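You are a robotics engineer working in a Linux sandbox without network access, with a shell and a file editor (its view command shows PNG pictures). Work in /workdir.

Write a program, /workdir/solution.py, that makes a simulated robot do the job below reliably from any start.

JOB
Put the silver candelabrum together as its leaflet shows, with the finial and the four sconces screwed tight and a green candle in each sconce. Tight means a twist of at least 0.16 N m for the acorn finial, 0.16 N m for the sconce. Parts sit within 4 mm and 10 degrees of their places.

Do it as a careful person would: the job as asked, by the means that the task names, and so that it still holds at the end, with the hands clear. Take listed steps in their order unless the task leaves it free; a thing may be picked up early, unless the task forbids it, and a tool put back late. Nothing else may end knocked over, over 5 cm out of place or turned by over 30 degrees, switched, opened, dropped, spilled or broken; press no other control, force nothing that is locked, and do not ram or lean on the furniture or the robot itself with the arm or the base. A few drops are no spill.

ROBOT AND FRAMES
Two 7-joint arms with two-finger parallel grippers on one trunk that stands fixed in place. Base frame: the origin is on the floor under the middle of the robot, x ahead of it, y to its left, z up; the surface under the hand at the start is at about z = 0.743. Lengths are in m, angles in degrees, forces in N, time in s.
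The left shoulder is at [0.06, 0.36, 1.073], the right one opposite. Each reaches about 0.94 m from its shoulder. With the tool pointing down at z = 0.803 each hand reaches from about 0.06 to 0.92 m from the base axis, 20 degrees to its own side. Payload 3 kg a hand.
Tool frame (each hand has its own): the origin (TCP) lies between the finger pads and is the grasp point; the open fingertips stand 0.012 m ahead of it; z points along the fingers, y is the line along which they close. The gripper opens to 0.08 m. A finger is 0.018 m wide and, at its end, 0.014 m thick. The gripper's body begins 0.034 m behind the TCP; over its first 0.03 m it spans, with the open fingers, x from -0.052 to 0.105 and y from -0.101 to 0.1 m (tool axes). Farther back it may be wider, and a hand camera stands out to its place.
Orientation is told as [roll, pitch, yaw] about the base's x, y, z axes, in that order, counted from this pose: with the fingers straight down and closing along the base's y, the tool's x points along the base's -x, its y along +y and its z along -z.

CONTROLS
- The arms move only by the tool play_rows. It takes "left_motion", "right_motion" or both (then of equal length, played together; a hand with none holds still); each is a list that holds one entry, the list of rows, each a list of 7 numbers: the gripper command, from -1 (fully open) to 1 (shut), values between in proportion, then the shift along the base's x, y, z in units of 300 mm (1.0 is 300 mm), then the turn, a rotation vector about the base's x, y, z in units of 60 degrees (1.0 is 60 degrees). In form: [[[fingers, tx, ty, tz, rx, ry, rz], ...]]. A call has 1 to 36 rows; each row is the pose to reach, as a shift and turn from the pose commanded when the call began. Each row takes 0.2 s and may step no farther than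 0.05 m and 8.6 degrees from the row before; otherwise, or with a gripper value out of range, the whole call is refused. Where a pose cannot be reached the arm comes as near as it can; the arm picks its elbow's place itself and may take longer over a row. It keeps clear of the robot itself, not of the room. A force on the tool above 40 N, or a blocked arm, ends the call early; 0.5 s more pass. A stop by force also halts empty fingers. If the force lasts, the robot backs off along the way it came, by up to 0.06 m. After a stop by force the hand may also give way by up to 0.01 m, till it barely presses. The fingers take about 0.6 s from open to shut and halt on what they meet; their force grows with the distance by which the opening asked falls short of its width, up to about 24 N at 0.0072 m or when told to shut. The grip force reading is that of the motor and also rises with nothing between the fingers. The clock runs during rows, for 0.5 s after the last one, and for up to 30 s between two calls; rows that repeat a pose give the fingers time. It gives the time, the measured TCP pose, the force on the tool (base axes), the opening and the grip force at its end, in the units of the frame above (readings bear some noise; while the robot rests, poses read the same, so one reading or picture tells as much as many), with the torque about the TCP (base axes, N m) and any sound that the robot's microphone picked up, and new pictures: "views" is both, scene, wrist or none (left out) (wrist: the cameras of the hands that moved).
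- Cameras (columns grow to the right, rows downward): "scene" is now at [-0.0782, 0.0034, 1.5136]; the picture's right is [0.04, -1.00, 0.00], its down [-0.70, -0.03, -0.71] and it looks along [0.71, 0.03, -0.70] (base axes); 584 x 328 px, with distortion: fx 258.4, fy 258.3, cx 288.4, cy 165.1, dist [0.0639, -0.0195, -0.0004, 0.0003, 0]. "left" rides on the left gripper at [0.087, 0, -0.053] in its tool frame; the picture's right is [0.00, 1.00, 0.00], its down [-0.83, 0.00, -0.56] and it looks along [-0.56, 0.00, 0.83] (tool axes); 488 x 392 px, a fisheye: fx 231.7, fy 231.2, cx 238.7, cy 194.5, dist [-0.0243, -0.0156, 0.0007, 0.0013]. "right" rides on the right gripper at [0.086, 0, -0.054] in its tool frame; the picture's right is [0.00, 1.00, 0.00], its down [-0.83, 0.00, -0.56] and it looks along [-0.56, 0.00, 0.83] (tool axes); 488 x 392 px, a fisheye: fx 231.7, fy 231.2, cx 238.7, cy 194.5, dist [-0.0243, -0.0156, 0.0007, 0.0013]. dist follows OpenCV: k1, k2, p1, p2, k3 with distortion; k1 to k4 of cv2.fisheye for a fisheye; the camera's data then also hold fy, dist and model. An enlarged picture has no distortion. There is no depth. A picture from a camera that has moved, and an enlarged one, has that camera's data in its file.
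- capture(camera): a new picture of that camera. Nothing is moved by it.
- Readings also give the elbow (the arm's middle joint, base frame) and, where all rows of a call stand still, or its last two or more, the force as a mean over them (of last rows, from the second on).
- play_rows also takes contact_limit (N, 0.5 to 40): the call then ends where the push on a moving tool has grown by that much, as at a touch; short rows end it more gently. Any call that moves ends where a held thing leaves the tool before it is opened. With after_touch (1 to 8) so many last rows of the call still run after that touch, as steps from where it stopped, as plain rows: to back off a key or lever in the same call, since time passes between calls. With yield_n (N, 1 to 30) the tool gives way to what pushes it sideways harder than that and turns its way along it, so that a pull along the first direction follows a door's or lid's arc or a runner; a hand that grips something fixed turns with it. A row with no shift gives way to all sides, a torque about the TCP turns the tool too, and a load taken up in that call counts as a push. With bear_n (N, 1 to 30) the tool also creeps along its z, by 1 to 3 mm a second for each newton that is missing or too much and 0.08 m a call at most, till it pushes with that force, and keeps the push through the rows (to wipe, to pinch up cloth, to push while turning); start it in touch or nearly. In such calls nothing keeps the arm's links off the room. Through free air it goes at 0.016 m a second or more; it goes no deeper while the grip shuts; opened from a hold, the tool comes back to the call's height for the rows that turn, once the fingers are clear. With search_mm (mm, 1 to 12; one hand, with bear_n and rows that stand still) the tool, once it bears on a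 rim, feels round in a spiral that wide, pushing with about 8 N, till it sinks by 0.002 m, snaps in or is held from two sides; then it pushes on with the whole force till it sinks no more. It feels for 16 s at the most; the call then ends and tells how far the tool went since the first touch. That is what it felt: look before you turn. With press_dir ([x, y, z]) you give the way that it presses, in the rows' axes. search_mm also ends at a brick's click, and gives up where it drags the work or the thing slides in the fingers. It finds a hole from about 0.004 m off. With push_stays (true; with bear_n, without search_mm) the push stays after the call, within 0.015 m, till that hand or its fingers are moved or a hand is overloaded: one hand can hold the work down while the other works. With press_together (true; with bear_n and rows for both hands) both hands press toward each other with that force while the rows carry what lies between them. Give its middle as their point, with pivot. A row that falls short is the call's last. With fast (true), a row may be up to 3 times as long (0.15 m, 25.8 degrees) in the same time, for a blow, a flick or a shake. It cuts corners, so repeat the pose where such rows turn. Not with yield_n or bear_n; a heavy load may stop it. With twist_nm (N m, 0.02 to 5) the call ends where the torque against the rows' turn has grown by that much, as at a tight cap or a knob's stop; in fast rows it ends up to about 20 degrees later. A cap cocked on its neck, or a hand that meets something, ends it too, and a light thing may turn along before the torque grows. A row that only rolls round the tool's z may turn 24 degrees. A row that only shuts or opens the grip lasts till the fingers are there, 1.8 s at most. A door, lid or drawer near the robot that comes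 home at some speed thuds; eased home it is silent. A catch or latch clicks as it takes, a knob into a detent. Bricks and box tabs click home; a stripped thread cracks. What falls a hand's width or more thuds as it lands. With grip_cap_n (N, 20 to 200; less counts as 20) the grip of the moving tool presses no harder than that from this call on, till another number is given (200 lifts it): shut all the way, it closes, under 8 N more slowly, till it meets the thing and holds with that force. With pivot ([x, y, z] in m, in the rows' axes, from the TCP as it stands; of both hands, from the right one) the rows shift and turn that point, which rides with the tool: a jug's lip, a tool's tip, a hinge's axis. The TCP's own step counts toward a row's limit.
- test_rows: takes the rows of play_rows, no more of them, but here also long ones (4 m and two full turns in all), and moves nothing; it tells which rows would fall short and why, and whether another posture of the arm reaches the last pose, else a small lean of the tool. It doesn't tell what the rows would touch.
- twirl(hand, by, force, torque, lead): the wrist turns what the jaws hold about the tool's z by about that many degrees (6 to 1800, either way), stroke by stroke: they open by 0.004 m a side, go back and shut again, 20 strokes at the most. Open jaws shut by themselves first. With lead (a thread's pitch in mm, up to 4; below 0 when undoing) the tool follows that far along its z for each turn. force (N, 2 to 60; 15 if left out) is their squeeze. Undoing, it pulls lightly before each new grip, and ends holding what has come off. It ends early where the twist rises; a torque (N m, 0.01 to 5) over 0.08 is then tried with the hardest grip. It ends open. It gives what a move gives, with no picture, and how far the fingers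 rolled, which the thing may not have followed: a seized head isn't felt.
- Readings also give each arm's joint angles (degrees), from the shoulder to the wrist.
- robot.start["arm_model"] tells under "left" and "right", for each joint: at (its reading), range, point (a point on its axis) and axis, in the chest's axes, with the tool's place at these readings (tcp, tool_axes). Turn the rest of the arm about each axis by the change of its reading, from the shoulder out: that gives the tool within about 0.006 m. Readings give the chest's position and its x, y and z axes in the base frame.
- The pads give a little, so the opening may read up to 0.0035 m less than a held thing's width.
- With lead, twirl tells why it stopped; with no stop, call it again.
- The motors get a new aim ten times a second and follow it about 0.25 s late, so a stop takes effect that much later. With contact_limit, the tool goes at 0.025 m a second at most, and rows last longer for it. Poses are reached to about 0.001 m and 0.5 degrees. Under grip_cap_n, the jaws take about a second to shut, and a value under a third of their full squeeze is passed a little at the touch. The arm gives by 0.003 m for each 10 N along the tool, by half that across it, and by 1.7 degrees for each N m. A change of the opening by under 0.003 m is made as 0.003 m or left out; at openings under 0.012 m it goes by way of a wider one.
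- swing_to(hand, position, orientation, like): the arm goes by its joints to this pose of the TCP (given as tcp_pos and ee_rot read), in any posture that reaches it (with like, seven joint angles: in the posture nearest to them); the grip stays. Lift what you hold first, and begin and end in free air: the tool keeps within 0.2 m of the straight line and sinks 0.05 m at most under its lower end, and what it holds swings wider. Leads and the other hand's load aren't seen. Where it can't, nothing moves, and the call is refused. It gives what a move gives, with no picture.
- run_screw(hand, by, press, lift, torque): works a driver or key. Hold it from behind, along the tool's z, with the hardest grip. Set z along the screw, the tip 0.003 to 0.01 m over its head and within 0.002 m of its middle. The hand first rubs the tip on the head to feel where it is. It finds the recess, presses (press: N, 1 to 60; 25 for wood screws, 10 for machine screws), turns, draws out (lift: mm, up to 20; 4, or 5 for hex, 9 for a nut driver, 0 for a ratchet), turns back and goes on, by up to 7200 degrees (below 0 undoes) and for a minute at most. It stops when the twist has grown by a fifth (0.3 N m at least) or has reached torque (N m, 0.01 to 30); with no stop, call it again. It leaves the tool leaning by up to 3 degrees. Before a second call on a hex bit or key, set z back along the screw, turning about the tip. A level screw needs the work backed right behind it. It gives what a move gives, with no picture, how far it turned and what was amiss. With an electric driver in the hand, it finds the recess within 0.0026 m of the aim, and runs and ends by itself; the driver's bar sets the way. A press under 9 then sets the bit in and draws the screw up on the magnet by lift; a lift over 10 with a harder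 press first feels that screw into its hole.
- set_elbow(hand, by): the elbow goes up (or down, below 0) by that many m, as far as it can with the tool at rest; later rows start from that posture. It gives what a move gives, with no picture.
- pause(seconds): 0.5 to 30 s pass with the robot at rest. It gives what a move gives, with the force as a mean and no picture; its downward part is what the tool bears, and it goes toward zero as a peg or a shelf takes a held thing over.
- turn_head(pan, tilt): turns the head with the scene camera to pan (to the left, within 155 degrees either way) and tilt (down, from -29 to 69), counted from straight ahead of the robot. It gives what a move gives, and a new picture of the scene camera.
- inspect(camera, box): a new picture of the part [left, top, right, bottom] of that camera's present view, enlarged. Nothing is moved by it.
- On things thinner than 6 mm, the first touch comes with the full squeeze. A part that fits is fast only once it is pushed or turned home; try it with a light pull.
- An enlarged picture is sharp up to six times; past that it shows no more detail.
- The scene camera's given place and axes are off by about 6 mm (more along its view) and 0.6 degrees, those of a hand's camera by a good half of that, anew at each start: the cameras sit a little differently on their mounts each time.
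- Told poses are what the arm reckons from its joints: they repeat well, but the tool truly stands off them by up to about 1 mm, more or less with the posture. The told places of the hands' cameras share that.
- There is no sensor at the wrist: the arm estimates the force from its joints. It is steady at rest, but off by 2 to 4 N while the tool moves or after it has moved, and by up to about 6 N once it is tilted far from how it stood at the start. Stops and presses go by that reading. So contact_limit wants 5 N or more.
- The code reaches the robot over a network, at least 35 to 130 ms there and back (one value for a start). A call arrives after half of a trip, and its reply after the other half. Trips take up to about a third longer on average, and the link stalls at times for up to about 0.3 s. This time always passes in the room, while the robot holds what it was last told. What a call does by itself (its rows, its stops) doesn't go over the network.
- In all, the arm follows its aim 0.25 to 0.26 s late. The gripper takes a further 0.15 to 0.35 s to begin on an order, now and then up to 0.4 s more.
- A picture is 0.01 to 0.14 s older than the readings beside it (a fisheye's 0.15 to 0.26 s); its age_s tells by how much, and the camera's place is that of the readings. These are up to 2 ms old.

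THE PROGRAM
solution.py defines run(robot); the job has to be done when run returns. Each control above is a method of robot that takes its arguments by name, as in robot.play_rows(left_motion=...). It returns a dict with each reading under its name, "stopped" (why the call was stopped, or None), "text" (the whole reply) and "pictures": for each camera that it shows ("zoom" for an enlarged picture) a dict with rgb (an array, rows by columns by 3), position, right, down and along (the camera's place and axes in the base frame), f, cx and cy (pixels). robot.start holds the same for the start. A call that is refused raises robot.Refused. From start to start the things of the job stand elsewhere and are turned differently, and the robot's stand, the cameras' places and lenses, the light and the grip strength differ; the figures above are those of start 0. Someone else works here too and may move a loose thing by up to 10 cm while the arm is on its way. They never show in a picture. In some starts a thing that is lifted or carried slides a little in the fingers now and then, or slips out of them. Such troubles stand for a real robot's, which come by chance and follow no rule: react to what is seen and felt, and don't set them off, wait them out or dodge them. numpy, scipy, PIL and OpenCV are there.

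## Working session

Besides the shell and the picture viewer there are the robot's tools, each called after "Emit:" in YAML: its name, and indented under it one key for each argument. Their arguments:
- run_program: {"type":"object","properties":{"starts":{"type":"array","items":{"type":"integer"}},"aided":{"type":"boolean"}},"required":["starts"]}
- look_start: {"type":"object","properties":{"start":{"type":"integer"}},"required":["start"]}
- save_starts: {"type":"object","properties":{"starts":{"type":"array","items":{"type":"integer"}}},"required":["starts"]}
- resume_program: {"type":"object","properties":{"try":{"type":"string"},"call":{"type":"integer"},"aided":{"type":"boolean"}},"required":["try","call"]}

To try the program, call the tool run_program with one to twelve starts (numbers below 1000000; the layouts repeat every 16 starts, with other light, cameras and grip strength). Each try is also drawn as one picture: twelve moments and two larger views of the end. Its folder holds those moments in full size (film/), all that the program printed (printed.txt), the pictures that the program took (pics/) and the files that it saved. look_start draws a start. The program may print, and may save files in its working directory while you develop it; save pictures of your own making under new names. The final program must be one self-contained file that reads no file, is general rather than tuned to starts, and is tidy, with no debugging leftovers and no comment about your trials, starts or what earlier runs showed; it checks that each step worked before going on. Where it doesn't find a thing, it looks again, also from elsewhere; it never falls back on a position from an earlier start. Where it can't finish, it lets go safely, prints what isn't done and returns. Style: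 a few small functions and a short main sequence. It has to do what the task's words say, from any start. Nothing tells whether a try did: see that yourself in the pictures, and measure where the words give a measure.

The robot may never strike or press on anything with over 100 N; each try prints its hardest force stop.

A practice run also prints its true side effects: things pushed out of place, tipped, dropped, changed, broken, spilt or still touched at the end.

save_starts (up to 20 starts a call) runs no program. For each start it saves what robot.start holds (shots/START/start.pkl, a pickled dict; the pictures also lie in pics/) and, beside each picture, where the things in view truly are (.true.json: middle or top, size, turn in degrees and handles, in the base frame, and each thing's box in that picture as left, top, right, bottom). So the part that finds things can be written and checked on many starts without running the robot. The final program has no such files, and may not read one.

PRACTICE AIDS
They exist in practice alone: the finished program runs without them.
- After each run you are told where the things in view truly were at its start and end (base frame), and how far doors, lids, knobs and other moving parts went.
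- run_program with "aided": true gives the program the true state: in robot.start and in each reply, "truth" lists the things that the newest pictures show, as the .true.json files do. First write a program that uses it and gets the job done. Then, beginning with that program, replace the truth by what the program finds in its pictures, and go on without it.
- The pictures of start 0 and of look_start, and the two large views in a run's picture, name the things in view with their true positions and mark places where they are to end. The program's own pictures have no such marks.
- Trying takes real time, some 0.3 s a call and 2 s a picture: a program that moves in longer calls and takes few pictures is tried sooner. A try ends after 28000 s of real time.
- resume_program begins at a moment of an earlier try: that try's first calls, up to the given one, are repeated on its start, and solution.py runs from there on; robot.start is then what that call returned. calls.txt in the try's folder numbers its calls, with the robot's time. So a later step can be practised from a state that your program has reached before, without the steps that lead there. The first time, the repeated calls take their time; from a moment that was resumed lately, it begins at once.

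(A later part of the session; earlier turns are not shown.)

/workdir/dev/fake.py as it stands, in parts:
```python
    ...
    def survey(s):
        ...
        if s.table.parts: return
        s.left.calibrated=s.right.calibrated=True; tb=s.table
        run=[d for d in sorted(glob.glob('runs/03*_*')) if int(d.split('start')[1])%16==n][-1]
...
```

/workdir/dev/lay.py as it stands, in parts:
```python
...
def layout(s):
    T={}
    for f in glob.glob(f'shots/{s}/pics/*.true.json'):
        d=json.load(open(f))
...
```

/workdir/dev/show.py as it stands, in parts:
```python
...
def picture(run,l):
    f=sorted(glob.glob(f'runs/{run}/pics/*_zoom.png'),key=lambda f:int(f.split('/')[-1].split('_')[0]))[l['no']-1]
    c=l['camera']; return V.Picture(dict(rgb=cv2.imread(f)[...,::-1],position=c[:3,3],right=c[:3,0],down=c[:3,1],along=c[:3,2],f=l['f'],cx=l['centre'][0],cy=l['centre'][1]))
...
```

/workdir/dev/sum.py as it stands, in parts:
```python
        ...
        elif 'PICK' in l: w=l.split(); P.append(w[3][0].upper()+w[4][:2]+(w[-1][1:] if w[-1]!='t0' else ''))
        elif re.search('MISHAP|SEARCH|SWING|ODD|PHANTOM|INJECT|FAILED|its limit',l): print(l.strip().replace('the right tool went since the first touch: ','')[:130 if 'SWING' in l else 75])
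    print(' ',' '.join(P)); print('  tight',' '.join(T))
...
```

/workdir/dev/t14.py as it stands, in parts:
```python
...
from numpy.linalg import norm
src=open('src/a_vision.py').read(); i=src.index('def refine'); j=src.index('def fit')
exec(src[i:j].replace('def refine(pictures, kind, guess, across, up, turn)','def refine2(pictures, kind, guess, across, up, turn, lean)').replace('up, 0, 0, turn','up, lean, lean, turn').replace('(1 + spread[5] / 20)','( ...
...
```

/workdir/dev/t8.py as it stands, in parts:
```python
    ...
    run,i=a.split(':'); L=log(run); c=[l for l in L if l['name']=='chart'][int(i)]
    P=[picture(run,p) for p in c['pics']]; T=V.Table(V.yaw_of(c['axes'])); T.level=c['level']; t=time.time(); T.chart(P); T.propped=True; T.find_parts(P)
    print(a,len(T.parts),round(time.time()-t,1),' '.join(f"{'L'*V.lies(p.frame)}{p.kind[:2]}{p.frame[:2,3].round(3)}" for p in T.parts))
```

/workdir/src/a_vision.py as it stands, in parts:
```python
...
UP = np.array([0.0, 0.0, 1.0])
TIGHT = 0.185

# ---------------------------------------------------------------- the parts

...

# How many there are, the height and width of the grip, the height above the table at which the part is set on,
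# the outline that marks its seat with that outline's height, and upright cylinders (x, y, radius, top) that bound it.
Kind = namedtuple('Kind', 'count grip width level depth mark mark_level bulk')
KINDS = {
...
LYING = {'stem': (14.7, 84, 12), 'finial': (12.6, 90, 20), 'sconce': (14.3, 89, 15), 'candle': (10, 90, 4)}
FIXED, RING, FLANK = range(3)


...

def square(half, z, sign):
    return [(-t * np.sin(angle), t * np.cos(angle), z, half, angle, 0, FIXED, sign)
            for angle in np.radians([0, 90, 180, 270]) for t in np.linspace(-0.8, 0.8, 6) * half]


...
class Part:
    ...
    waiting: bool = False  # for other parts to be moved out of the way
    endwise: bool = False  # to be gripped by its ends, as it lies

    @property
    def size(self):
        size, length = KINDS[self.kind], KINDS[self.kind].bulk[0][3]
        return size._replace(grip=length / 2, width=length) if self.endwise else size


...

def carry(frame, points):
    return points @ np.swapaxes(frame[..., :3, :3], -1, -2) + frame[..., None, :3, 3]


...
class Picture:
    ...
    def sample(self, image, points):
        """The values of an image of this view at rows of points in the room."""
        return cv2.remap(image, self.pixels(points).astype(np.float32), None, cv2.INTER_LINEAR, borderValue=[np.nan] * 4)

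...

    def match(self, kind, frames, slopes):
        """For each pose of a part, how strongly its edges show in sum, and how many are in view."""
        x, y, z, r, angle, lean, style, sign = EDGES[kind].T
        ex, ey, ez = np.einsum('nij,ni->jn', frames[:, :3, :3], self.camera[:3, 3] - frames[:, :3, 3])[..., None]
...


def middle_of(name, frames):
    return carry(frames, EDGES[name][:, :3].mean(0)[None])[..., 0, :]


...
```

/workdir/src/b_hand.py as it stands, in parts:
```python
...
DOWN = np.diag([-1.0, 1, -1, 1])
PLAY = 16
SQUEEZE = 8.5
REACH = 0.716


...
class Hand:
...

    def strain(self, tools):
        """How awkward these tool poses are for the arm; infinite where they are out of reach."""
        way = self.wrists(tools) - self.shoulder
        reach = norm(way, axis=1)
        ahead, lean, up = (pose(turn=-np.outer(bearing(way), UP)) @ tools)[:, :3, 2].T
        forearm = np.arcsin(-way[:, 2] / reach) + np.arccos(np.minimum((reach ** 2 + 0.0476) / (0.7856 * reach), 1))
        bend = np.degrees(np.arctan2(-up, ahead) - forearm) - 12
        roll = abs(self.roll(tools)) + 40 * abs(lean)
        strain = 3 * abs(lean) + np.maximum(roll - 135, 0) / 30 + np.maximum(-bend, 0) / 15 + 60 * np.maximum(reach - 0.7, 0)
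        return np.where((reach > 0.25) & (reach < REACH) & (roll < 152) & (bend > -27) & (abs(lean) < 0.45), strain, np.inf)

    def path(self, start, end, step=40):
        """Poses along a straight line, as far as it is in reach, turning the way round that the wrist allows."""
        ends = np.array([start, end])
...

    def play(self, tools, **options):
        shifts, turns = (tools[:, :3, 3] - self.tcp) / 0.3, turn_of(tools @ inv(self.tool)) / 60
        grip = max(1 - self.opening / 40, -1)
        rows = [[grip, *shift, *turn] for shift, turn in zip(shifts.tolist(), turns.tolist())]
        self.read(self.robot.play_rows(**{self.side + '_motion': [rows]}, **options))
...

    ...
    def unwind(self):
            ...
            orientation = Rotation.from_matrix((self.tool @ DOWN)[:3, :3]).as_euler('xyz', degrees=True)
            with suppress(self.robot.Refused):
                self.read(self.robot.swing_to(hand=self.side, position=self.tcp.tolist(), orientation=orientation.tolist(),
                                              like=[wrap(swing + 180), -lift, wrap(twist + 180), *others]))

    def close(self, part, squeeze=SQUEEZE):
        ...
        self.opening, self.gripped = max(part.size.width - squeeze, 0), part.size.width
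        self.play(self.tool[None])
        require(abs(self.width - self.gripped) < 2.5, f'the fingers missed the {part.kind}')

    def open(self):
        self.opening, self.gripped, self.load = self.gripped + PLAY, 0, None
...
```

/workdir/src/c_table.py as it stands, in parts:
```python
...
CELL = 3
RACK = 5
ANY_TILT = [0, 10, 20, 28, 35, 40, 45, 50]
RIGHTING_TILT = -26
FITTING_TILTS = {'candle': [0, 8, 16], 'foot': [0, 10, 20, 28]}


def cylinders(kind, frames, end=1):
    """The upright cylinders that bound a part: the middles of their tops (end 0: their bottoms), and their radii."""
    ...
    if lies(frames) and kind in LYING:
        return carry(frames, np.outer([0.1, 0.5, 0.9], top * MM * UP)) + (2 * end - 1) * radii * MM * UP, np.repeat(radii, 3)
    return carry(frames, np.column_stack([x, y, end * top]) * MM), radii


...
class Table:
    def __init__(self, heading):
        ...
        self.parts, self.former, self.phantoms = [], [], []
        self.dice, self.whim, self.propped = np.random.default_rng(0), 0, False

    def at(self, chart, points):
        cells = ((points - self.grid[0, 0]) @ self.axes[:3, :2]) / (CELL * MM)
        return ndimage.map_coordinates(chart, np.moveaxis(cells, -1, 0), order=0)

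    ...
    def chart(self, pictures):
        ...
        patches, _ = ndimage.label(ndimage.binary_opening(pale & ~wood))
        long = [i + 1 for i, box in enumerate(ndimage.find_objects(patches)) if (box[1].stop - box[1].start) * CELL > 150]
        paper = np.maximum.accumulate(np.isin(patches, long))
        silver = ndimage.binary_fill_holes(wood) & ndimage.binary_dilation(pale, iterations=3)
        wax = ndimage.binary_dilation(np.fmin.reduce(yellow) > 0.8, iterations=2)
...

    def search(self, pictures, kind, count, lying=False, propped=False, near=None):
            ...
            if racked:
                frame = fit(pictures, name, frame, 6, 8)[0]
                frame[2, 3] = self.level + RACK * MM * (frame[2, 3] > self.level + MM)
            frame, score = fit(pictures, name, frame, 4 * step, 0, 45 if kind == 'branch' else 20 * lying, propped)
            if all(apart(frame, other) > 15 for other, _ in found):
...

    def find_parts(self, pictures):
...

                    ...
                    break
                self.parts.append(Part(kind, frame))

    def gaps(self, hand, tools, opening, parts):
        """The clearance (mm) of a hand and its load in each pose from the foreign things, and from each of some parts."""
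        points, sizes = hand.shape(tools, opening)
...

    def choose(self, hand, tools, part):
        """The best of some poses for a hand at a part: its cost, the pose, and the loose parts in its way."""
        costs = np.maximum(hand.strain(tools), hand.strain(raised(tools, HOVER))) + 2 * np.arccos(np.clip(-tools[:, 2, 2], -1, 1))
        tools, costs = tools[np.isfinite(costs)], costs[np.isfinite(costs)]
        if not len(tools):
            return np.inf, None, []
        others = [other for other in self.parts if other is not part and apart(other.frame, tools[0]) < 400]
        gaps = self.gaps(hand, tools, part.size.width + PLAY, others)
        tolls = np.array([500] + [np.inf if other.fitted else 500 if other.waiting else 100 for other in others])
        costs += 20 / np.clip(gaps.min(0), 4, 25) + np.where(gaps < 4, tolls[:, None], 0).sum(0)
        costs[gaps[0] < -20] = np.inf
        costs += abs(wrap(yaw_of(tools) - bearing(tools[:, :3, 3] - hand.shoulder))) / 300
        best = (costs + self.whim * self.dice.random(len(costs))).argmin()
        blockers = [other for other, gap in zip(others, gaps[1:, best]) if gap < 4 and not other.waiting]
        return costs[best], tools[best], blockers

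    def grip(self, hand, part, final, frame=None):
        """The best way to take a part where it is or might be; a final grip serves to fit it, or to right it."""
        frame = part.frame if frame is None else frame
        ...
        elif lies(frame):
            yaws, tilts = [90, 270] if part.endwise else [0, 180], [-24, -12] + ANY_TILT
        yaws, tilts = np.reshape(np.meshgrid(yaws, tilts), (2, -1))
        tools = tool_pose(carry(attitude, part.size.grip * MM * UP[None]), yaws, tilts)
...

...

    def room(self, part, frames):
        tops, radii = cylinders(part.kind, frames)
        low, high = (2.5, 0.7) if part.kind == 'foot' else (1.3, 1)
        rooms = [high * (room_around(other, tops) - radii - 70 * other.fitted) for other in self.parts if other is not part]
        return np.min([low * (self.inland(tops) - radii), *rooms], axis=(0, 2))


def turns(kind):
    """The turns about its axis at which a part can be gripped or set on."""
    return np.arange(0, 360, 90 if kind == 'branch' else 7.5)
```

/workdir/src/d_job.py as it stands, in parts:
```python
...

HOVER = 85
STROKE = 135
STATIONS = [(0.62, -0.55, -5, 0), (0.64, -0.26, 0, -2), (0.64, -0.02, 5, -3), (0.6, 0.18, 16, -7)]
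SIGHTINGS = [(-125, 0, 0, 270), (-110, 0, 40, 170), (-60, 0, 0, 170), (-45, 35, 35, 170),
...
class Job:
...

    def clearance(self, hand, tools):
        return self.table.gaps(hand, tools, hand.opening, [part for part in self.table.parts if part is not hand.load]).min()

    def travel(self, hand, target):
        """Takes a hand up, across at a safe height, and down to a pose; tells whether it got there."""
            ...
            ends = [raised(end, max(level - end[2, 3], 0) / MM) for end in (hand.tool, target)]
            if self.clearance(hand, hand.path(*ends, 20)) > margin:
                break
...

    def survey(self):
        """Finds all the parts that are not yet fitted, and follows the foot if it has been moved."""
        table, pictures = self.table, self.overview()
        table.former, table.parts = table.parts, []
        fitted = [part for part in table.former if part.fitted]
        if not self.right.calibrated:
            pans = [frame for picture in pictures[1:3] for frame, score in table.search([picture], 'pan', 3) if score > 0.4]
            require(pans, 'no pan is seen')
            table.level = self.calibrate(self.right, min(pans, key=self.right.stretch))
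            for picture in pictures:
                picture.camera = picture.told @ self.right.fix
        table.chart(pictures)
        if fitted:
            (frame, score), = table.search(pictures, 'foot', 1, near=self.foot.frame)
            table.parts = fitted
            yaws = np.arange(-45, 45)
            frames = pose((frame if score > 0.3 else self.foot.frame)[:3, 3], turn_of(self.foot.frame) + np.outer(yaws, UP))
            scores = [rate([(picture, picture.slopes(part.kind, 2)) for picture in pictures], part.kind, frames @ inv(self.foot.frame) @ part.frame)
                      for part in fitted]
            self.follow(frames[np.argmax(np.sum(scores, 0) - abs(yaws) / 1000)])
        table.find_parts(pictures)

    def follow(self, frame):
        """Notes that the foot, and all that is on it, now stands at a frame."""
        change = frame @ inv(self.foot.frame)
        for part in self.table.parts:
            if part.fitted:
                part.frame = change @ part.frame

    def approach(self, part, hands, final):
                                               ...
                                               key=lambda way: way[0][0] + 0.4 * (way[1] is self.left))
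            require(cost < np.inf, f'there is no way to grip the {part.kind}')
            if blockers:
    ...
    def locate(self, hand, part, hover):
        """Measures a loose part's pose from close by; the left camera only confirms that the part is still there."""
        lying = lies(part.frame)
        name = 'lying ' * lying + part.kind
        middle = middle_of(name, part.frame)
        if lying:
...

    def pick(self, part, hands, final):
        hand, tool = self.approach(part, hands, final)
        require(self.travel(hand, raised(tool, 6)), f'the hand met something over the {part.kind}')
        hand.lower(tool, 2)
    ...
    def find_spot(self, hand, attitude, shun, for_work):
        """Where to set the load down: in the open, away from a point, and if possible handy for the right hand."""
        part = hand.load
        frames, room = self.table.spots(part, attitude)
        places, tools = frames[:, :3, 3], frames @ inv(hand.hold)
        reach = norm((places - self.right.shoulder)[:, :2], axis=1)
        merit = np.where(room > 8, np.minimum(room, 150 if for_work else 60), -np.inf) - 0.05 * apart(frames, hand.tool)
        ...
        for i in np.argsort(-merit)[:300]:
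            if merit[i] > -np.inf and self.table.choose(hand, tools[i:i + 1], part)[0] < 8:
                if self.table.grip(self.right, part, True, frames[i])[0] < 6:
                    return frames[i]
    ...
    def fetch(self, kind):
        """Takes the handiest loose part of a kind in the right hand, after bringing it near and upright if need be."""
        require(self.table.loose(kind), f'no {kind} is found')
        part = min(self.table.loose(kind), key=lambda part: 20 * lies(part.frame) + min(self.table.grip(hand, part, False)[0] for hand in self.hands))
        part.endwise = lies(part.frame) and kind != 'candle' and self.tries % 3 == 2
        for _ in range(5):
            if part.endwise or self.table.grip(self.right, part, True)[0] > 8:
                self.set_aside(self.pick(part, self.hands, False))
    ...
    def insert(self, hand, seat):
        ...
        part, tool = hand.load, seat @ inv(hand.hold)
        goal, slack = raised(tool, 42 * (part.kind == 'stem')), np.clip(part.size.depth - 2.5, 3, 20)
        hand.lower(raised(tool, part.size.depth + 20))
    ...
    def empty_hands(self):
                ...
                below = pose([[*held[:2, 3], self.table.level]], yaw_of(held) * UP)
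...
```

View /workdir/tmp/a.png

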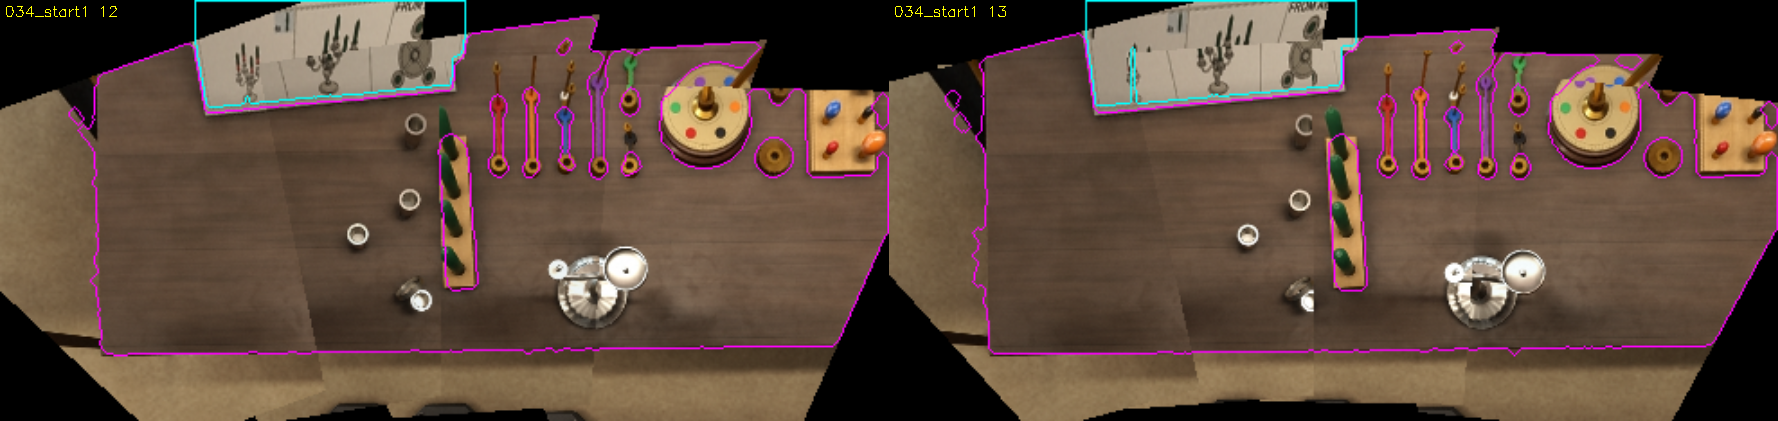

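```bash
cd /workdir && grep -h SEARCH runs/0[23]*/trace.txt | sed 's/the right tool went since the first touch//' | cut -c1-260 | tail -14; python3 - <<'E'
import sys; sys.path.insert(0,'dev')
from ed import *
sub('a_vision.py','''    endwise: bool = False  # to be gripped by its ends, as it lies

    @property
    def size(self):
        size, length = KINDS[self.kind], KINDS[self.kind].bulk[0][3]
        return size._replace(grip=length / 2, width=length) if self.endwise else size
''','''    awkward: bool = False  # It lies, and may be gripped at any angle that gets it out into the open.

    @property
    def size(self):
        return KINDS[self.kind]

    @property
    def gape(self):
        return self.size.width + PLAY + 20 * self.awkward
''')
sub('b_hand.py',"PLAY = 16\n",""); sub('a_vision.py',"TIGHT = 0.185\n","TIGHT = 0.185\nPLAY = 16\n")
sub('b_hand.py',"grip = max(1 - self.opening / 40, -1)\n        rows = [[grip, *shift, *turn] for","rows = [[1 - self.opening / 40, *shift, *turn] for")
sub('b_hand.py',"""        self.play(self.tool[None])
        require(abs(self.width""","""        self.play(self.tool[None])
        if part.awkward:
            self.gripped = np.clip(self.width, self.gripped - 2, self.gripped + 22)
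        require(abs(self.width""")
sub('c_table.py',"part.size.width + PLAY","part.gape")
s=open('src/d_job.py').read().replace("part.size.width + PLAY","part.gape").replace("endwise","awkward"); open('src/d_job.py','w').write(s)
sub('d_job.py',"        part.awkward = lies(part.frame) and kind != 'candle' and self.tries % 3 == 2\n","")
sub('d_job.py',"            self.table.whim, self.table.propped = 0.2 * self.tries, self.tries in (3, 6, 9, 10)\n","            self.table.vary(self.tries)\n")
sub('c_table.py','''        self.dice, self.whim, self.propped = np.random.default_rng(0), 0, False
''','''        self.dice = np.random.default_rng(0)
        self.vary(0)

    def vary(self, tries):
        """After setbacks, grips are chosen more freely, and by turns parts are taken to lie awkwardly or propped up."""
        self.whim, self.awkward, self.propped = 0.2 * tries, tries % 4 >= 2, tries % 4 == 3
''')
sub('c_table.py',"self.parts.append(Part(kind, frame))","self.parts.append(Part(kind, frame, awkward=self.awkward and lies(frame)))")
sub('c_table.py',"""            yaws, tilts = [90, 270] if part.endwise else [0, 180], [-24, -12] + ANY_TILT
""","""            skew = part.awkward * (30 if part.kind in ('stem', 'candle') else 90)
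            yaws, tilts = yaws[abs(wrap(yaws, 180)) <= skew], [-24, -12] + ANY_TILT
""")
sub('c_table.py',"""                frame = fit(pictures, name, frame, 6, 8)[0]
                frame[2, 3] = self.level + RACK * MM * (frame[2, 3] > self.level + MM)
""","""                frame = fit(pictures, name, raised(frame, 10), 6, 18)[0]
                frame[2, 3] = self.level + PERCHES[np.digitize((frame[2, 3] - self.level) / MM, [1, 16])] * MM
""")
sub('c_table.py',"RACK = 5\n","PERCHES = [0, 5, 24]  # A candle stands on the table, in a hole of its rack, or on top of the rack.\n")
E
cat > dev/t15.py <<'E'
from show import *
import re
class Rob: pass
for run,n in [('034_start108',790),('034_start111',763),('034_start118',502),('034_start5',930),('034_start8',820),('034_start9',361)]:
    L=log(run); r=Rob(); r.start=pickle.load(open(f"shots/{int(run.split('start')[1])%16}/start.pkl",'rb')); J=V.Job(r)
    i=[i for i,l in enumerate(L) if l['name']=='play' and l['n']>n+40][0]; c=[l for l in L[i:] if l['name']=='chart'][0]
    T=V.Table(V.yaw_of(c['axes'])); T.level,T.bare,T.heights=c['level'],c['bare'],c['heights']
    seen={}
    for f in sorted(glob.glob(f'runs/{run}/pics/*_zoom.png'),key=lambda f:int(f.split('/')[-1].split('_')[0]))[c['pics'][0]['no']-1:][:4]:
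        import json,os
        g=f.replace('.png','.true.json')
        if os.path.exists(g): seen.update({tuple(t['centre']):t for t in json.load(open(g))})
    print(run,len(seen))
E
python3 dev/t15.py; ls runs/034_start9/pics | head -4; python3 -c "
import pickle
print([l for l in pickle.load(open('runs/034_start9/log.pkl','rb')) if l['name']=='lying sconce'][0]['truth'][-1])"
```

```text
[154 345s]   SEARCH [': [0.0004, -0.0007, -0.0035]', 'stopped in row 8 (right hand): it sank and bears again, or is held from two sides; the commanded pose is now the measured one']
[446 944s]   SEARCH [': [-0.0022, -0.0101, -0.0002]']
[489 1046s]   SEARCH [': [0.0084, -0.0066, -0.0044]']
[131 306s]   SEARCH [': [0.0001, -0.0005, 0.0]', 'stopped in row 8 (right hand): it sank and bears again, or is held from two sides; the commanded pose is now the measured one']
[219 529s]   SEARCH [': [0.0024, 0.0003, 0.0011]']
[121 275s]   SEARCH [': [0.0006, 0.0009, -0.0001]']
[465 946s]   SEARCH [': [-0.0067, -0.0099, -0.0002]']
[516 1056s]   SEARCH [': [-0.0053, 0.0021, -0.0001]', 'stopped in row 8 (right hand): it sank and bears again, or is held from two sides; the commanded pose is now the measured one']
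[431 933s]   SEARCH [': [0.0095, 0.0022, -0.0054]']
[91 217s]   SEARCH [': [0.0002, 0.0012, 0.0]', 'stopped in row 8 (right hand): it sank and bears again, or is held from two sides; the commanded pose is now the measured one']
[911 1939s]   SEARCH [': [-0.0081, -0.0075, -0.0052]']
[664 1366s]   SEARCH [': [-0.0024, 0.0023, -0.0048]', 'stops so far: 1, the hardest at 47 N', 'stopped in row 8 (right hand): it sank and bears again, or is held from two sides; the commanded pose is now the measured one']
[1326 3167s]   SEARCH [': [-0.003, -0.0004, -0.0212]', 'stops so far: 1, the hardest at 40 N', 'stopped in row 8 (right hand): it sank and bears again, or is held from two sides; the commanded pose is now the measured one']
[826 1778s]   SEARCH [': [0.0019, 0.0038, -0.0024]']
034_start108 0
034_start111 0
034_start118 0
034_start5 0
034_start8 0
034_start9 0
000_left.json
000_left.png
000_right.json
000_right.png
{'name': 'sconce', 'centre': [0.883, -0.126, 0.749], 'size': [0.03, 0.029, 0.038], 'yaw': -9.0, 'tilt': 89, 'foot_top_z': [0.728, 0.77]}
```

```bash
cd /workdir && cat > dev/t15.py <<'E'
from show import *
class Rob: pass
for run,kind,xy,foot,yaw,stage in [('034_start108','sconce',(.762,-.461),(.618,-.506),141,2),('034_start111','sconce',(.901,-.099),(.687,-.432),-62,2),('034_start118','pan',(.124,-.866),(.027,-.898),180,1),
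   ('034_start5','candle',(.907,-.384),(.668,-.466),-132,2),('034_start5','candle',(.843,-.044),(.668,-.466),-132,2),('034_start8','candle',(.667,-.32),(.61,-.508),-77,3),('034_start8','candle',(.689,-.376),(.61,-.508),-77,3),('034_start9','sconce',(.883,-.126),(.571,-.595),149,2)]:
    L=log(run); r=Rob(); r.start=pickle.load(open(f"shots/{int(run.split('start')[1])%16}/start.pkl",'rb')); J=V.Job(r)
    c=[l for l in L if l['name']=='chart'][-1]
    T=V.Table(V.yaw_of(c['axes'])); T.level,T.bare,T.heights=c['level'],c['bare'],c['heights']
    F=pose([*foot,T.level],[0,0,yaw]); T.parts=[V.Part(k,V.raised(F,V.KINDS[k].level),True) for k in('foot','stem','branch','finial')]
    T.parts+=[V.Part(k,F@pose(np.r_[s,V.KINDS[k].level]*.001),True) for k in('pan','sconce','candle')[:stage] for s in V.STUDS]
    print(run,kind,xy)
    for awk in(False,True)[:1+(kind!='pan')]:
        print('  ',[round(min(999,*[T.grip(h,V.Part(kind,pose([*xy,T.level],[0,0,y])@(V.toppled(kind) if kind!='pan' else pose()),awkward=awk),False)[0] for h in J.hands])) for y in range(0,180,15)])
E
python3 dev/t15.py
```

```text
034_start108 sconce (0.762, -0.461)
   [999, 999, 999, 999, 999, 4, 999, 999, 999, 999, 999, 999]
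   [4, 4, 4, 4, 4, 4, 5, 6, 508, 508, 508, 7]
034_start111 sconce (0.901, -0.099)
   [509, 508, 999, 999, 999, 999, 999, 999, 999, 999, 999, 6]
   [508, 508, 508, 508, 508, 7, 7, 7, 6, 7, 7, 6]
034_start118 pan (0.124, -0.866)
   [999, 999, 999, 999, 999, 999, 999, 999, 999, 999, 999, 999]
034_start5 candle (0.907, -0.384)
   [999, 999, 999, 999, 999, 999, 999, 999, 999, 999, 999, 999]
   [999, 999, 999, 999, 999, 999, 999, 999, 999, 999, 999, 999]
034_start5 candle (0.843, -0.044)
   [508, 507, 508, 999, 999, 999, 999, 999, 999, 999, 2, 3]
   [507, 507, 507, 507, 507, 999, 999, 999, 3, 3, 2, 2]
034_start8 candle (0.667, -0.32)
   [506, 2, 505, 505, 505, 505, 505, 505, 505, 2, 2, 5]
   [2, 2, 2, 2, 2, 2, 2, 505, 2, 2, 2, 2]
034_start8 candle (0.689, -0.376)
   [999, 3, 5, 508, 7, 2, 2, 2, 2, 507, 999, 999]
   [3, 3, 506, 3, 2, 2, 2, 2, 2, 2, 3, 999]
034_start9 sconce (0.883, -0.126)
   [508, 507, 999, 999, 999, 999, 999, 999, 999, 999, 5, 3]
   [507, 4, 4, 4, 4, 4, 3, 3, 2, 2, 2, 2]
```

```bash
cd /workdir && python3 - <<'E'
import sys,re; sys.path.insert(0,'dev')
from ed import *
A,B,C,D='a_vision.py','b_hand.py','c_table.py','d_job.py'
sub(D,"require(cost < np.inf, f'there is no way to grip the {part.kind}')","require(cost < (GRAZE if self.tries < 4 else np.inf), f'there is no way to grip the {part.kind}')")
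sub(D,"np.clip(part.size.depth - 2.5, 3, 20)","np.clip(part.size.depth - 2.5, 3, 12)")
sub(A,"TIGHT = 0.185\nPLAY = 16\n","TIGHT = 0.185  # N m: the twist asked for, with a margin\nPLAY = 16  # how much wider than a part the fingers open\nHOVER = 85  # how far above a grip the hand stops to look\n")
sub(D,"HOVER = 85\nSTROKE = 135\nSTATIONS","STROKE = 135  # how far the wrist turns either way\n# The hand's places (x and y in m, yaw, tilt) for a survey, and (yaw, tilt, slant of the view, height) for calibrating.\nSTATIONS")
sub(A,"""# How many there are, the height and width of the grip, the height above the table at which the part is set on,
# the outline that marks its seat with that outline's height, and upright cylinders (x, y, radius, top) that bound it.
""","""# How many there are; the height and width of the grip; the height of the seat above the table, and how far the part
# slides to get there; the outline that marks the seat, and its height; cylinders (x, y, radius, top) round the part.
""")
sub(A,"FIXED, RING, FLANK = range(3)\n","\n# An edge point is (x, y, z) of a centre, radius, angle, lean of the surface, how it follows the viewer, and sign.\nFIXED, RING, FLANK = range(3)\n")
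sub(A,"def square(half, z, sign):\n",'def square(half, z, sign):\n    """Edge points of a level square."""\n')
sub(A,"def carry(frame, points):\n",'def carry(frame, points):\n    """Transforms rows of points."""\n')
sub(A,"        return cv2.remap(image, self.pixels(points).astype(np.float32), None, cv2.INTER_LINEAR, borderValue=[np.nan] * 4)","        pixels = self.pixels(points).astype(np.float32)\n        return cv2.remap(image, pixels, None, cv2.INTER_LINEAR, borderValue=[np.nan] * 4)")
method(A,'slopes','''
    def slopes(self, name, blur):
        """Gradients of the greenness for wax and of the brightness for silver, levelled off at 1."""
        shade = self.logs @ np.float32([-2, 2, 0] if 'candle' in name else [0, 0.4, 0.6])
        slope = np.dstack(np.gradient(cv2.GaussianBlur(shade, (0, 0), blur))[::-1])
        return slope / (norm(slope, axis=2, keepdims=True) + np.float32(0.1 / np.hypot(blur, 1)))
''')
sub(A,'''    def match(self, kind, frames, slopes):
        """For each pose of a part, how strongly its edges show in sum, and how many are in view."""
        x, y, z, r, angle, lean, style, sign = EDGES[kind].T''','''    def match(self, name, frames, slopes):
        """For each pose of an outline, how strongly its edges show in sum, and how many are in view."""
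        x, y, z, r, angle, lean, style, sign = EDGES[name].T''')
method(A,'rate','''
def rate(views, name, frames):
    """How well poses of an outline agree with (picture, slopes) pairs, from 0 to 1."""
    total, count = np.sum([picture.match(name, frames, slopes) for picture, slopes in views], axis=0)
    return total / np.maximum(count, 0.6 * len(EDGES[name]))
''')
sub(B,"SQUEEZE = 8.5\nREACH = 0.716\n","SQUEEZE = 8.5  # how much less than a part's width gives the full grip\nREACH = 0.716  # m, from the shoulder to the wrist\n")
method(B,'strain','''
    def strain(self, tools):
        """How hard these tool poses are for the arm; infinite where they are out of reach."""
        way = self.wrists(tools) - self.shoulder
        reach = norm(way, axis=1)
        ahead, lean, up = (pose(turn=-np.outer(bearing(way), UP)) @ tools)[:, :3, 2].T
        forearm = np.arcsin(-way[:, 2] / reach) + np.arccos(np.minimum((reach ** 2 + 0.0476) / (0.7856 * reach), 1))
        bend = np.degrees(np.arctan2(-up, ahead) - forearm) - 12
        roll = abs(self.roll(tools)) + 40 * abs(lean)
        strain = np.maximum([3 * abs(lean), (roll - 135) / 30, -bend / 15, 60 * (reach - 0.7)], 0).sum(0)
        possible = (reach > 0.25) & (reach < REACH) & (roll < 152) & (bend > -27) & (abs(lean) < 0.45)
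        return np.where(possible, strain, np.inf)
''')
sub(B,'''    def play(self, tools, **options):
''','''    def play(self, tools, **options):
        """Goes through some poses and watches the load; tells why it was stopped, if it was."""
''')
sub(B,'''            with suppress(self.robot.Refused):
                self.read(self.robot.swing_to(hand=self.side, position=self.tcp.tolist(), orientation=orientation.tolist(),
                                              like=[wrap(swing + 180), -lift, wrap(twist + 180), *others]))''','''            with suppress(self.robot.Refused):
                self.read(self.robot.swing_to(
                    hand=self.side, position=self.tcp.tolist(), orientation=orientation.tolist(),
                    like=[wrap(swing + 180), -lift, wrap(twist + 180), *others]))''')
sub(C,"FITTING_TILTS = {'candle': [0, 8, 16], 'foot': [0, 10, 20, 28]}\n","FITTING_TILTS = {'candle': [0, 8, 16], 'foot': [0, 10, 20, 28]}\n# The costs of a grip that is good enough, that needs a part moved first, and that may touch what must stay.\nGOOD, DETOUR, GRAZE = 8, 100, 500\n")
sub(C,"""        return carry(frames, np.outer([0.1, 0.5, 0.9], top * MM * UP)) + (2 * end - 1) * radii * MM * UP, np.repeat(radii, 3)
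""","""        axis = carry(frames, np.outer([0.1, 0.5, 0.9], top * MM * UP))
        return axis + (2 * end - 1) * radii * MM * UP, np.repeat(radii, 3)
""")
sub(C,"    def at(self, chart, points):\n",'    def at(self, chart, points):\n        """The values of a chart of the table under some points."""\n')
sub(C,"""        long = [i + 1 for i, box in enumerate(ndimage.find_objects(patches)) if (box[1].stop - box[1].start) * CELL > 150]
        paper = np.maximum.accumulate(np.isin(patches, long))
""","""        widths = CELL * np.array([0] + [ys.stop - ys.start for _, ys in ndimage.find_objects(patches)])
        paper = np.maximum.accumulate(widths[patches] > 150)
""")
method(C,'search','''
    def candidates(self, kind, lying, near):
        """Poses all over the table, or near a frame, in which a part might stand or lie beside the known parts."""
        step = 1 + lying
        area = ndimage.binary_dilation(self.bare, iterations=15)
        places = self.grid[::step, ::step][area[::step, ::step]] + self.level * UP
        for part in self.parts:
            places = places[room_around(part, places) > 7]
        frames = pose(places if near is None else places[norm(places - near[:3, 3], axis=1) < 0.14])
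        if lying:
            frames = frames[:, None] @ pose(turn=np.outer(range(0, 360, 24), UP)) @ toppled(kind)
        return frames.reshape(-1, 4, 4)

    def doubts(self, kind, frames):
        """What speaks against poses of a part: that they are off the bare wood, or were mistaken before."""
        lying = lies(frames)
        doubts = np.interp(self.inland(middle_of(outline(kind, frames), frames)), [0, 10], [0.25, 0])
        doubts *= lying or kind != 'candle'
        for part in {*self.former, *self.phantoms}:
            if part.kind == kind and lies(part.frame) == lying:
                doubts[apart(frames, part.frame) < 20] += 0.1 if part in self.phantoms else -0.1 * (not lying)
        return doubts

    def search(self, pictures, kind, count, lying=False, propped=False, near=None):
        """The likeliest poses of so many more parts of a kind, with their ratings."""
        frames = self.candidates(kind, lying, near)
        name, doubts, found = outline(kind, frames), self.doubts(kind, frames), []
        blur, across, turn = (2.4, 8, 20) if lying else (1.2, 4, 45 * (kind == 'branch'))
        for part, picture in product(self.parts, pictures):
            picture.blot(part)
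        views = [(picture, picture.slopes(name, blur)) for picture in pictures]
        scores = np.hstack([rate(views, name.replace('branch', 'hub'), some) for some in np.array_split(frames, 100)])
        for _ in range(count + 4):
            best = (scores - doubts).argmax()
            frame = frames[best]
            scores[apart(frames, frame) < 22] = -1
            if name == 'candle':
                frame = fit(pictures, name, raised(frame, 10), 6, 18)[0]
                frame[2, 3] = self.level + PERCHES[np.digitize((frame[2, 3] - self.level) / MM, [1, 16])] * MM
            frame, score = fit(pictures, name, frame, across, 0, turn, propped)
            if all(apart(frame, other) > 15 for other, _ in found):
                found.append((frame, score - doubts[best]))
        return sorted(found, key=lambda hit: -hit[1])[:count]
''')
sub(A,"def middle_of(name, frames):\n","def outline(kind, frame):\n    return 'lying ' + kind if lies(frame) else kind\n\n\ndef middle_of(name, frames):\n")
sub(C,'"""The clearance (mm) of a hand and its load in each pose from the foreign things, and from each of some parts."""','"""The clearance (mm) of a hand and its load in each pose from the foreign things, and from some parts."""')
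method(C,'choose','''
    def choose(self, hand, tools, part):
        """The best of some poses for a hand at a part: its cost, the pose, and the loose parts in its way."""
        costs = np.maximum(hand.strain(tools), hand.strain(raised(tools, HOVER)))
        tools, costs = tools[np.isfinite(costs)], costs[np.isfinite(costs)]
        if not len(tools):
            return np.inf, None, []
        others = [other for other in self.parts if other is not part and apart(other.frame, tools[0]) < 400]
        gaps = self.gaps(hand, tools, part.gape, others)
        tolls = [GRAZE] + [np.inf if other.fitted else GRAZE if other.waiting else DETOUR for other in others]
        costs += 20 / np.clip(gaps.min(0), 4, 25) + np.where(gaps.T < 4, tolls, 0).sum(1)
        costs += 2 * np.arccos(np.clip(-tools[:, 2, 2], -1, 1))
        costs += abs(wrap(yaw_of(tools) - bearing(tools[:, :3, 3] - hand.shoulder))) / 300
        costs[gaps[0] < -20] = np.inf
        best = (costs + self.whim * self.dice.random(len(costs))).argmin()
        blockers = [other for other, gap in zip(others, gaps[1:, best]) if gap < 4 and not other.waiting]
        return costs[best], tools[best], blockers
''')
method(C,'spots','''
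    def spots(self, attitude, count=40000):
        """Poses for a part anywhere on the bare wood."""
        places, yaws = self.dice.choice(self.grid[self.bare], count), self.dice.uniform(0, 360, count)
        return pose(places + self.level * UP, np.outer(yaws, UP)) @ attitude
''')
method(C,'room','''
    def room(self, part, frames):
        """The room (mm) round a part in each pose; the foot keeps well clear of things that will not go away."""
        tops, radii = cylinders(part.kind, frames)
        staying, going = (2.5, 0.7) if part.kind == 'foot' else (1.3, 1)
        others = [other for other in self.parts if other is not part]
        rooms = [going * (room_around(other, tops) - radii - 70 * other.fitted) for other in others]
        return np.min([staying * (self.inland(tops) - radii), *rooms], axis=(0, 2))
''')
method(D,'clearance','')
sub(C,"    def choose(self","""    def clearance(self, hand, tools):
        return self.gaps(hand, tools, hand.opening, [part for part in self.parts if part is not hand.load]).min()

    def choose(self""")
s=open('src/'+D).read().replace("self.clearance(","self.table.clearance("); open('src/'+D,'w').write(s)
method(D,'calibrate','''
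    def calibrate(self, pan):
        """Finds how the right camera sits on its mount by looking at a pan from all round; gives the table's level."""
        hand, middle, pictures, points = self.right, middle_of('pan', pan), [], []
        depth, heading = middle[2] - pan[2, 3], bearing(middle - hand.shoulder) + 45
        for yaw, tilt, slant, above in SIGHTINGS:
            tool = tool_pose([0, 0, self.table.level + above * MM], heading + yaw, tilt)
            self.travel(hand, hand.aimed(tool, middle, slant - tilt))
            pictures.append(hand.view('pan', pan, 25))
            pan, score = fit(pictures[-1:], 'pan', pan, 22, 22)
            require(score > 0.4, 'the pan is not seen where it is expected')
            points.append(middle_of('pan', pan))
        fix, middle, misfit = solve_mount(pictures, np.array(points))
        require(misfit < 1.2, 'the views of the pan disagree')
        hand.fix, hand.calibrated = fix, True
        return middle[2] - depth
''')
method(D,'survey','''
    def survey(self):
        """Finds all the parts that are not yet fitted, and follows the foot if it has been moved."""
        table, pictures = self.table, self.overview()
        table.former, table.parts = table.parts, []
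        if not self.right.calibrated:
            hits = [hit for picture in pictures[1:3] for hit in table.search([picture], 'pan', 3)]
            pans = [frame for frame, score in hits if score > 0.4]
            require(pans, 'no pan is seen')
            table.level = self.calibrate(min(pans, key=self.right.stretch))
            for picture in pictures:
                picture.camera = picture.told @ self.right.fix
        table.chart(pictures)
        if self.foot:
            self.find_work(pictures)
        table.find_parts(pictures)

    def find_work(self, pictures):
        """Finds the foot again, and from the parts on it how it is turned."""
        before, yaws = self.foot.frame, np.arange(-45, 45)
        (frame, score), = self.table.search(pictures, 'foot', 1, near=before)
        frames = pose((frame if score > 0.3 else before)[:3, 3], turn_of(before) + np.outer(yaws, UP))
        scores = -abs(yaws) / 1000
        self.table.parts = [part for part in self.table.former if part.fitted]
        for part in self.table.parts:
            views = [(picture, picture.slopes(part.kind, 2)) for picture in pictures]
            scores += rate(views, part.kind, frames @ inv(before) @ part.frame)
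        self.follow(frames[scores.argmax()])
''')
sub(D,"""        lying = lies(part.frame)
        name = 'lying ' * lying + part.kind
""","""        lying, name = lies(part.frame), outline(part.kind, part.frame)
""")
sub(D,"    def pick(self, part, hands, final):\n",'    def pick(self, part, hands, final):\n        """Lifts a part with the best of some hands, and gives that hand."""\n')
sub(D,"""        part = hand.load
        frames, room = self.table.spots(part, attitude)
        places, tools = frames[:, :3, 3], frames @ inv(hand.hold)
""","""        part, frames = hand.load, self.table.spots(attitude)
        places, tools, room = frames[:, :3, 3], frames @ inv(hand.hold), self.table.room(part, frames)
""")
sub(D,"part)[0] < 8:","part)[0] < GOOD:"); sub(D,"frames[i])[0] < 6:","frames[i])[0] < GOOD - 2:"); sub(D,"True)[0] > 8:","True)[0] > GOOD:"); sub(D,"hand.load)[0] < 100","hand.load)[0] < DETOUR")
sub(D,"""        require(self.table.loose(kind), f'no {kind} is found')
        part = min(self.table.loose(kind), key=lambda part: 20 * lies(part.frame) + min(self.table.grip(hand, part, False)[0] for hand in self.hands))
""","""        def effort(part):
            return 20 * lies(part.frame) + min(self.table.grip(hand, part, False)[0] for hand in self.hands)

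        require(self.table.loose(kind), f'no {kind} is found')
        part = min(self.table.loose(kind), key=effort)
""")
sub(D,"""        The twist is measured by how much the reading falls when the fingers open, which is free of the arm's bias.\"\"\"""","""        The twist is how much the reading falls when the fingers open, which is free of the arm's bias.\"\"\"""")
E
./build.sh; awk 'length>120{print FILENAME":"FNR": "$0}' src/*.py; python3 -m pyflakes solution.py 2>&1 | head; python3 dev/fake.py '[12,6]'; sed -i 's/ T.propped=True;//' dev/t8.py; sed -i 's/p.frame\[:2,3\].round(3)}/p.frame[:2,3].round(3)}{(p.frame[2,3]-T.level)*1e3:.0f}/' dev/t8.py; python3 - <<'E'
import pickle
L=[l for l in pickle.load(open('/workdir/runs/034_start108/log.pkl','rb')) if l['name']=='chart']
print([i for i,l in enumerate(L) if l['pics'][-1]['no'] in(234,243)])
E
```

```text
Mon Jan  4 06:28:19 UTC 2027
src/a_vision.py:202:             cv2.line(self.logs, *self.pixels(np.array([bottom, top])).astype(int).tolist(), [np.nan] * 3, int(width) + 1)
src/c_table.py:128:             self.parts += [Part(kind, frame) for frame, score in self.search(pictures, kind, missing(kind)) if score > sure]
src/d_job.py:223:         seen = self.sight(hand, [hand.tool, raised(hand.aimed(hand.tool, foot.frame[:3, 3]), 60)], 'foot', foot.frame, 12)
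src/d_job.py:273:         return self.sight(hand, views, kind, seat, 4, 2, 8 * (kind == 'branch'), enough=0.24 if kind == 'finial' else 0.37)
python3.13: No module named pyflakes

== 12
R:fo R:st L:br R:br L:fi R:fi R:pa R:pa R:pa R:pa R:pa R:pa R:sc R:sc R:sc R:sc R:ca R:ca R:ca R:ca The candelabrum is complete.
4

== 6
R:fo R:st R:br R:fi R:pa R:pa R:pa R:pa R:sc R:sc R:sc R:sc R:sc R:ca R:ca R:ca R:ca The candelabrum is complete.
3
[26, 27]
```

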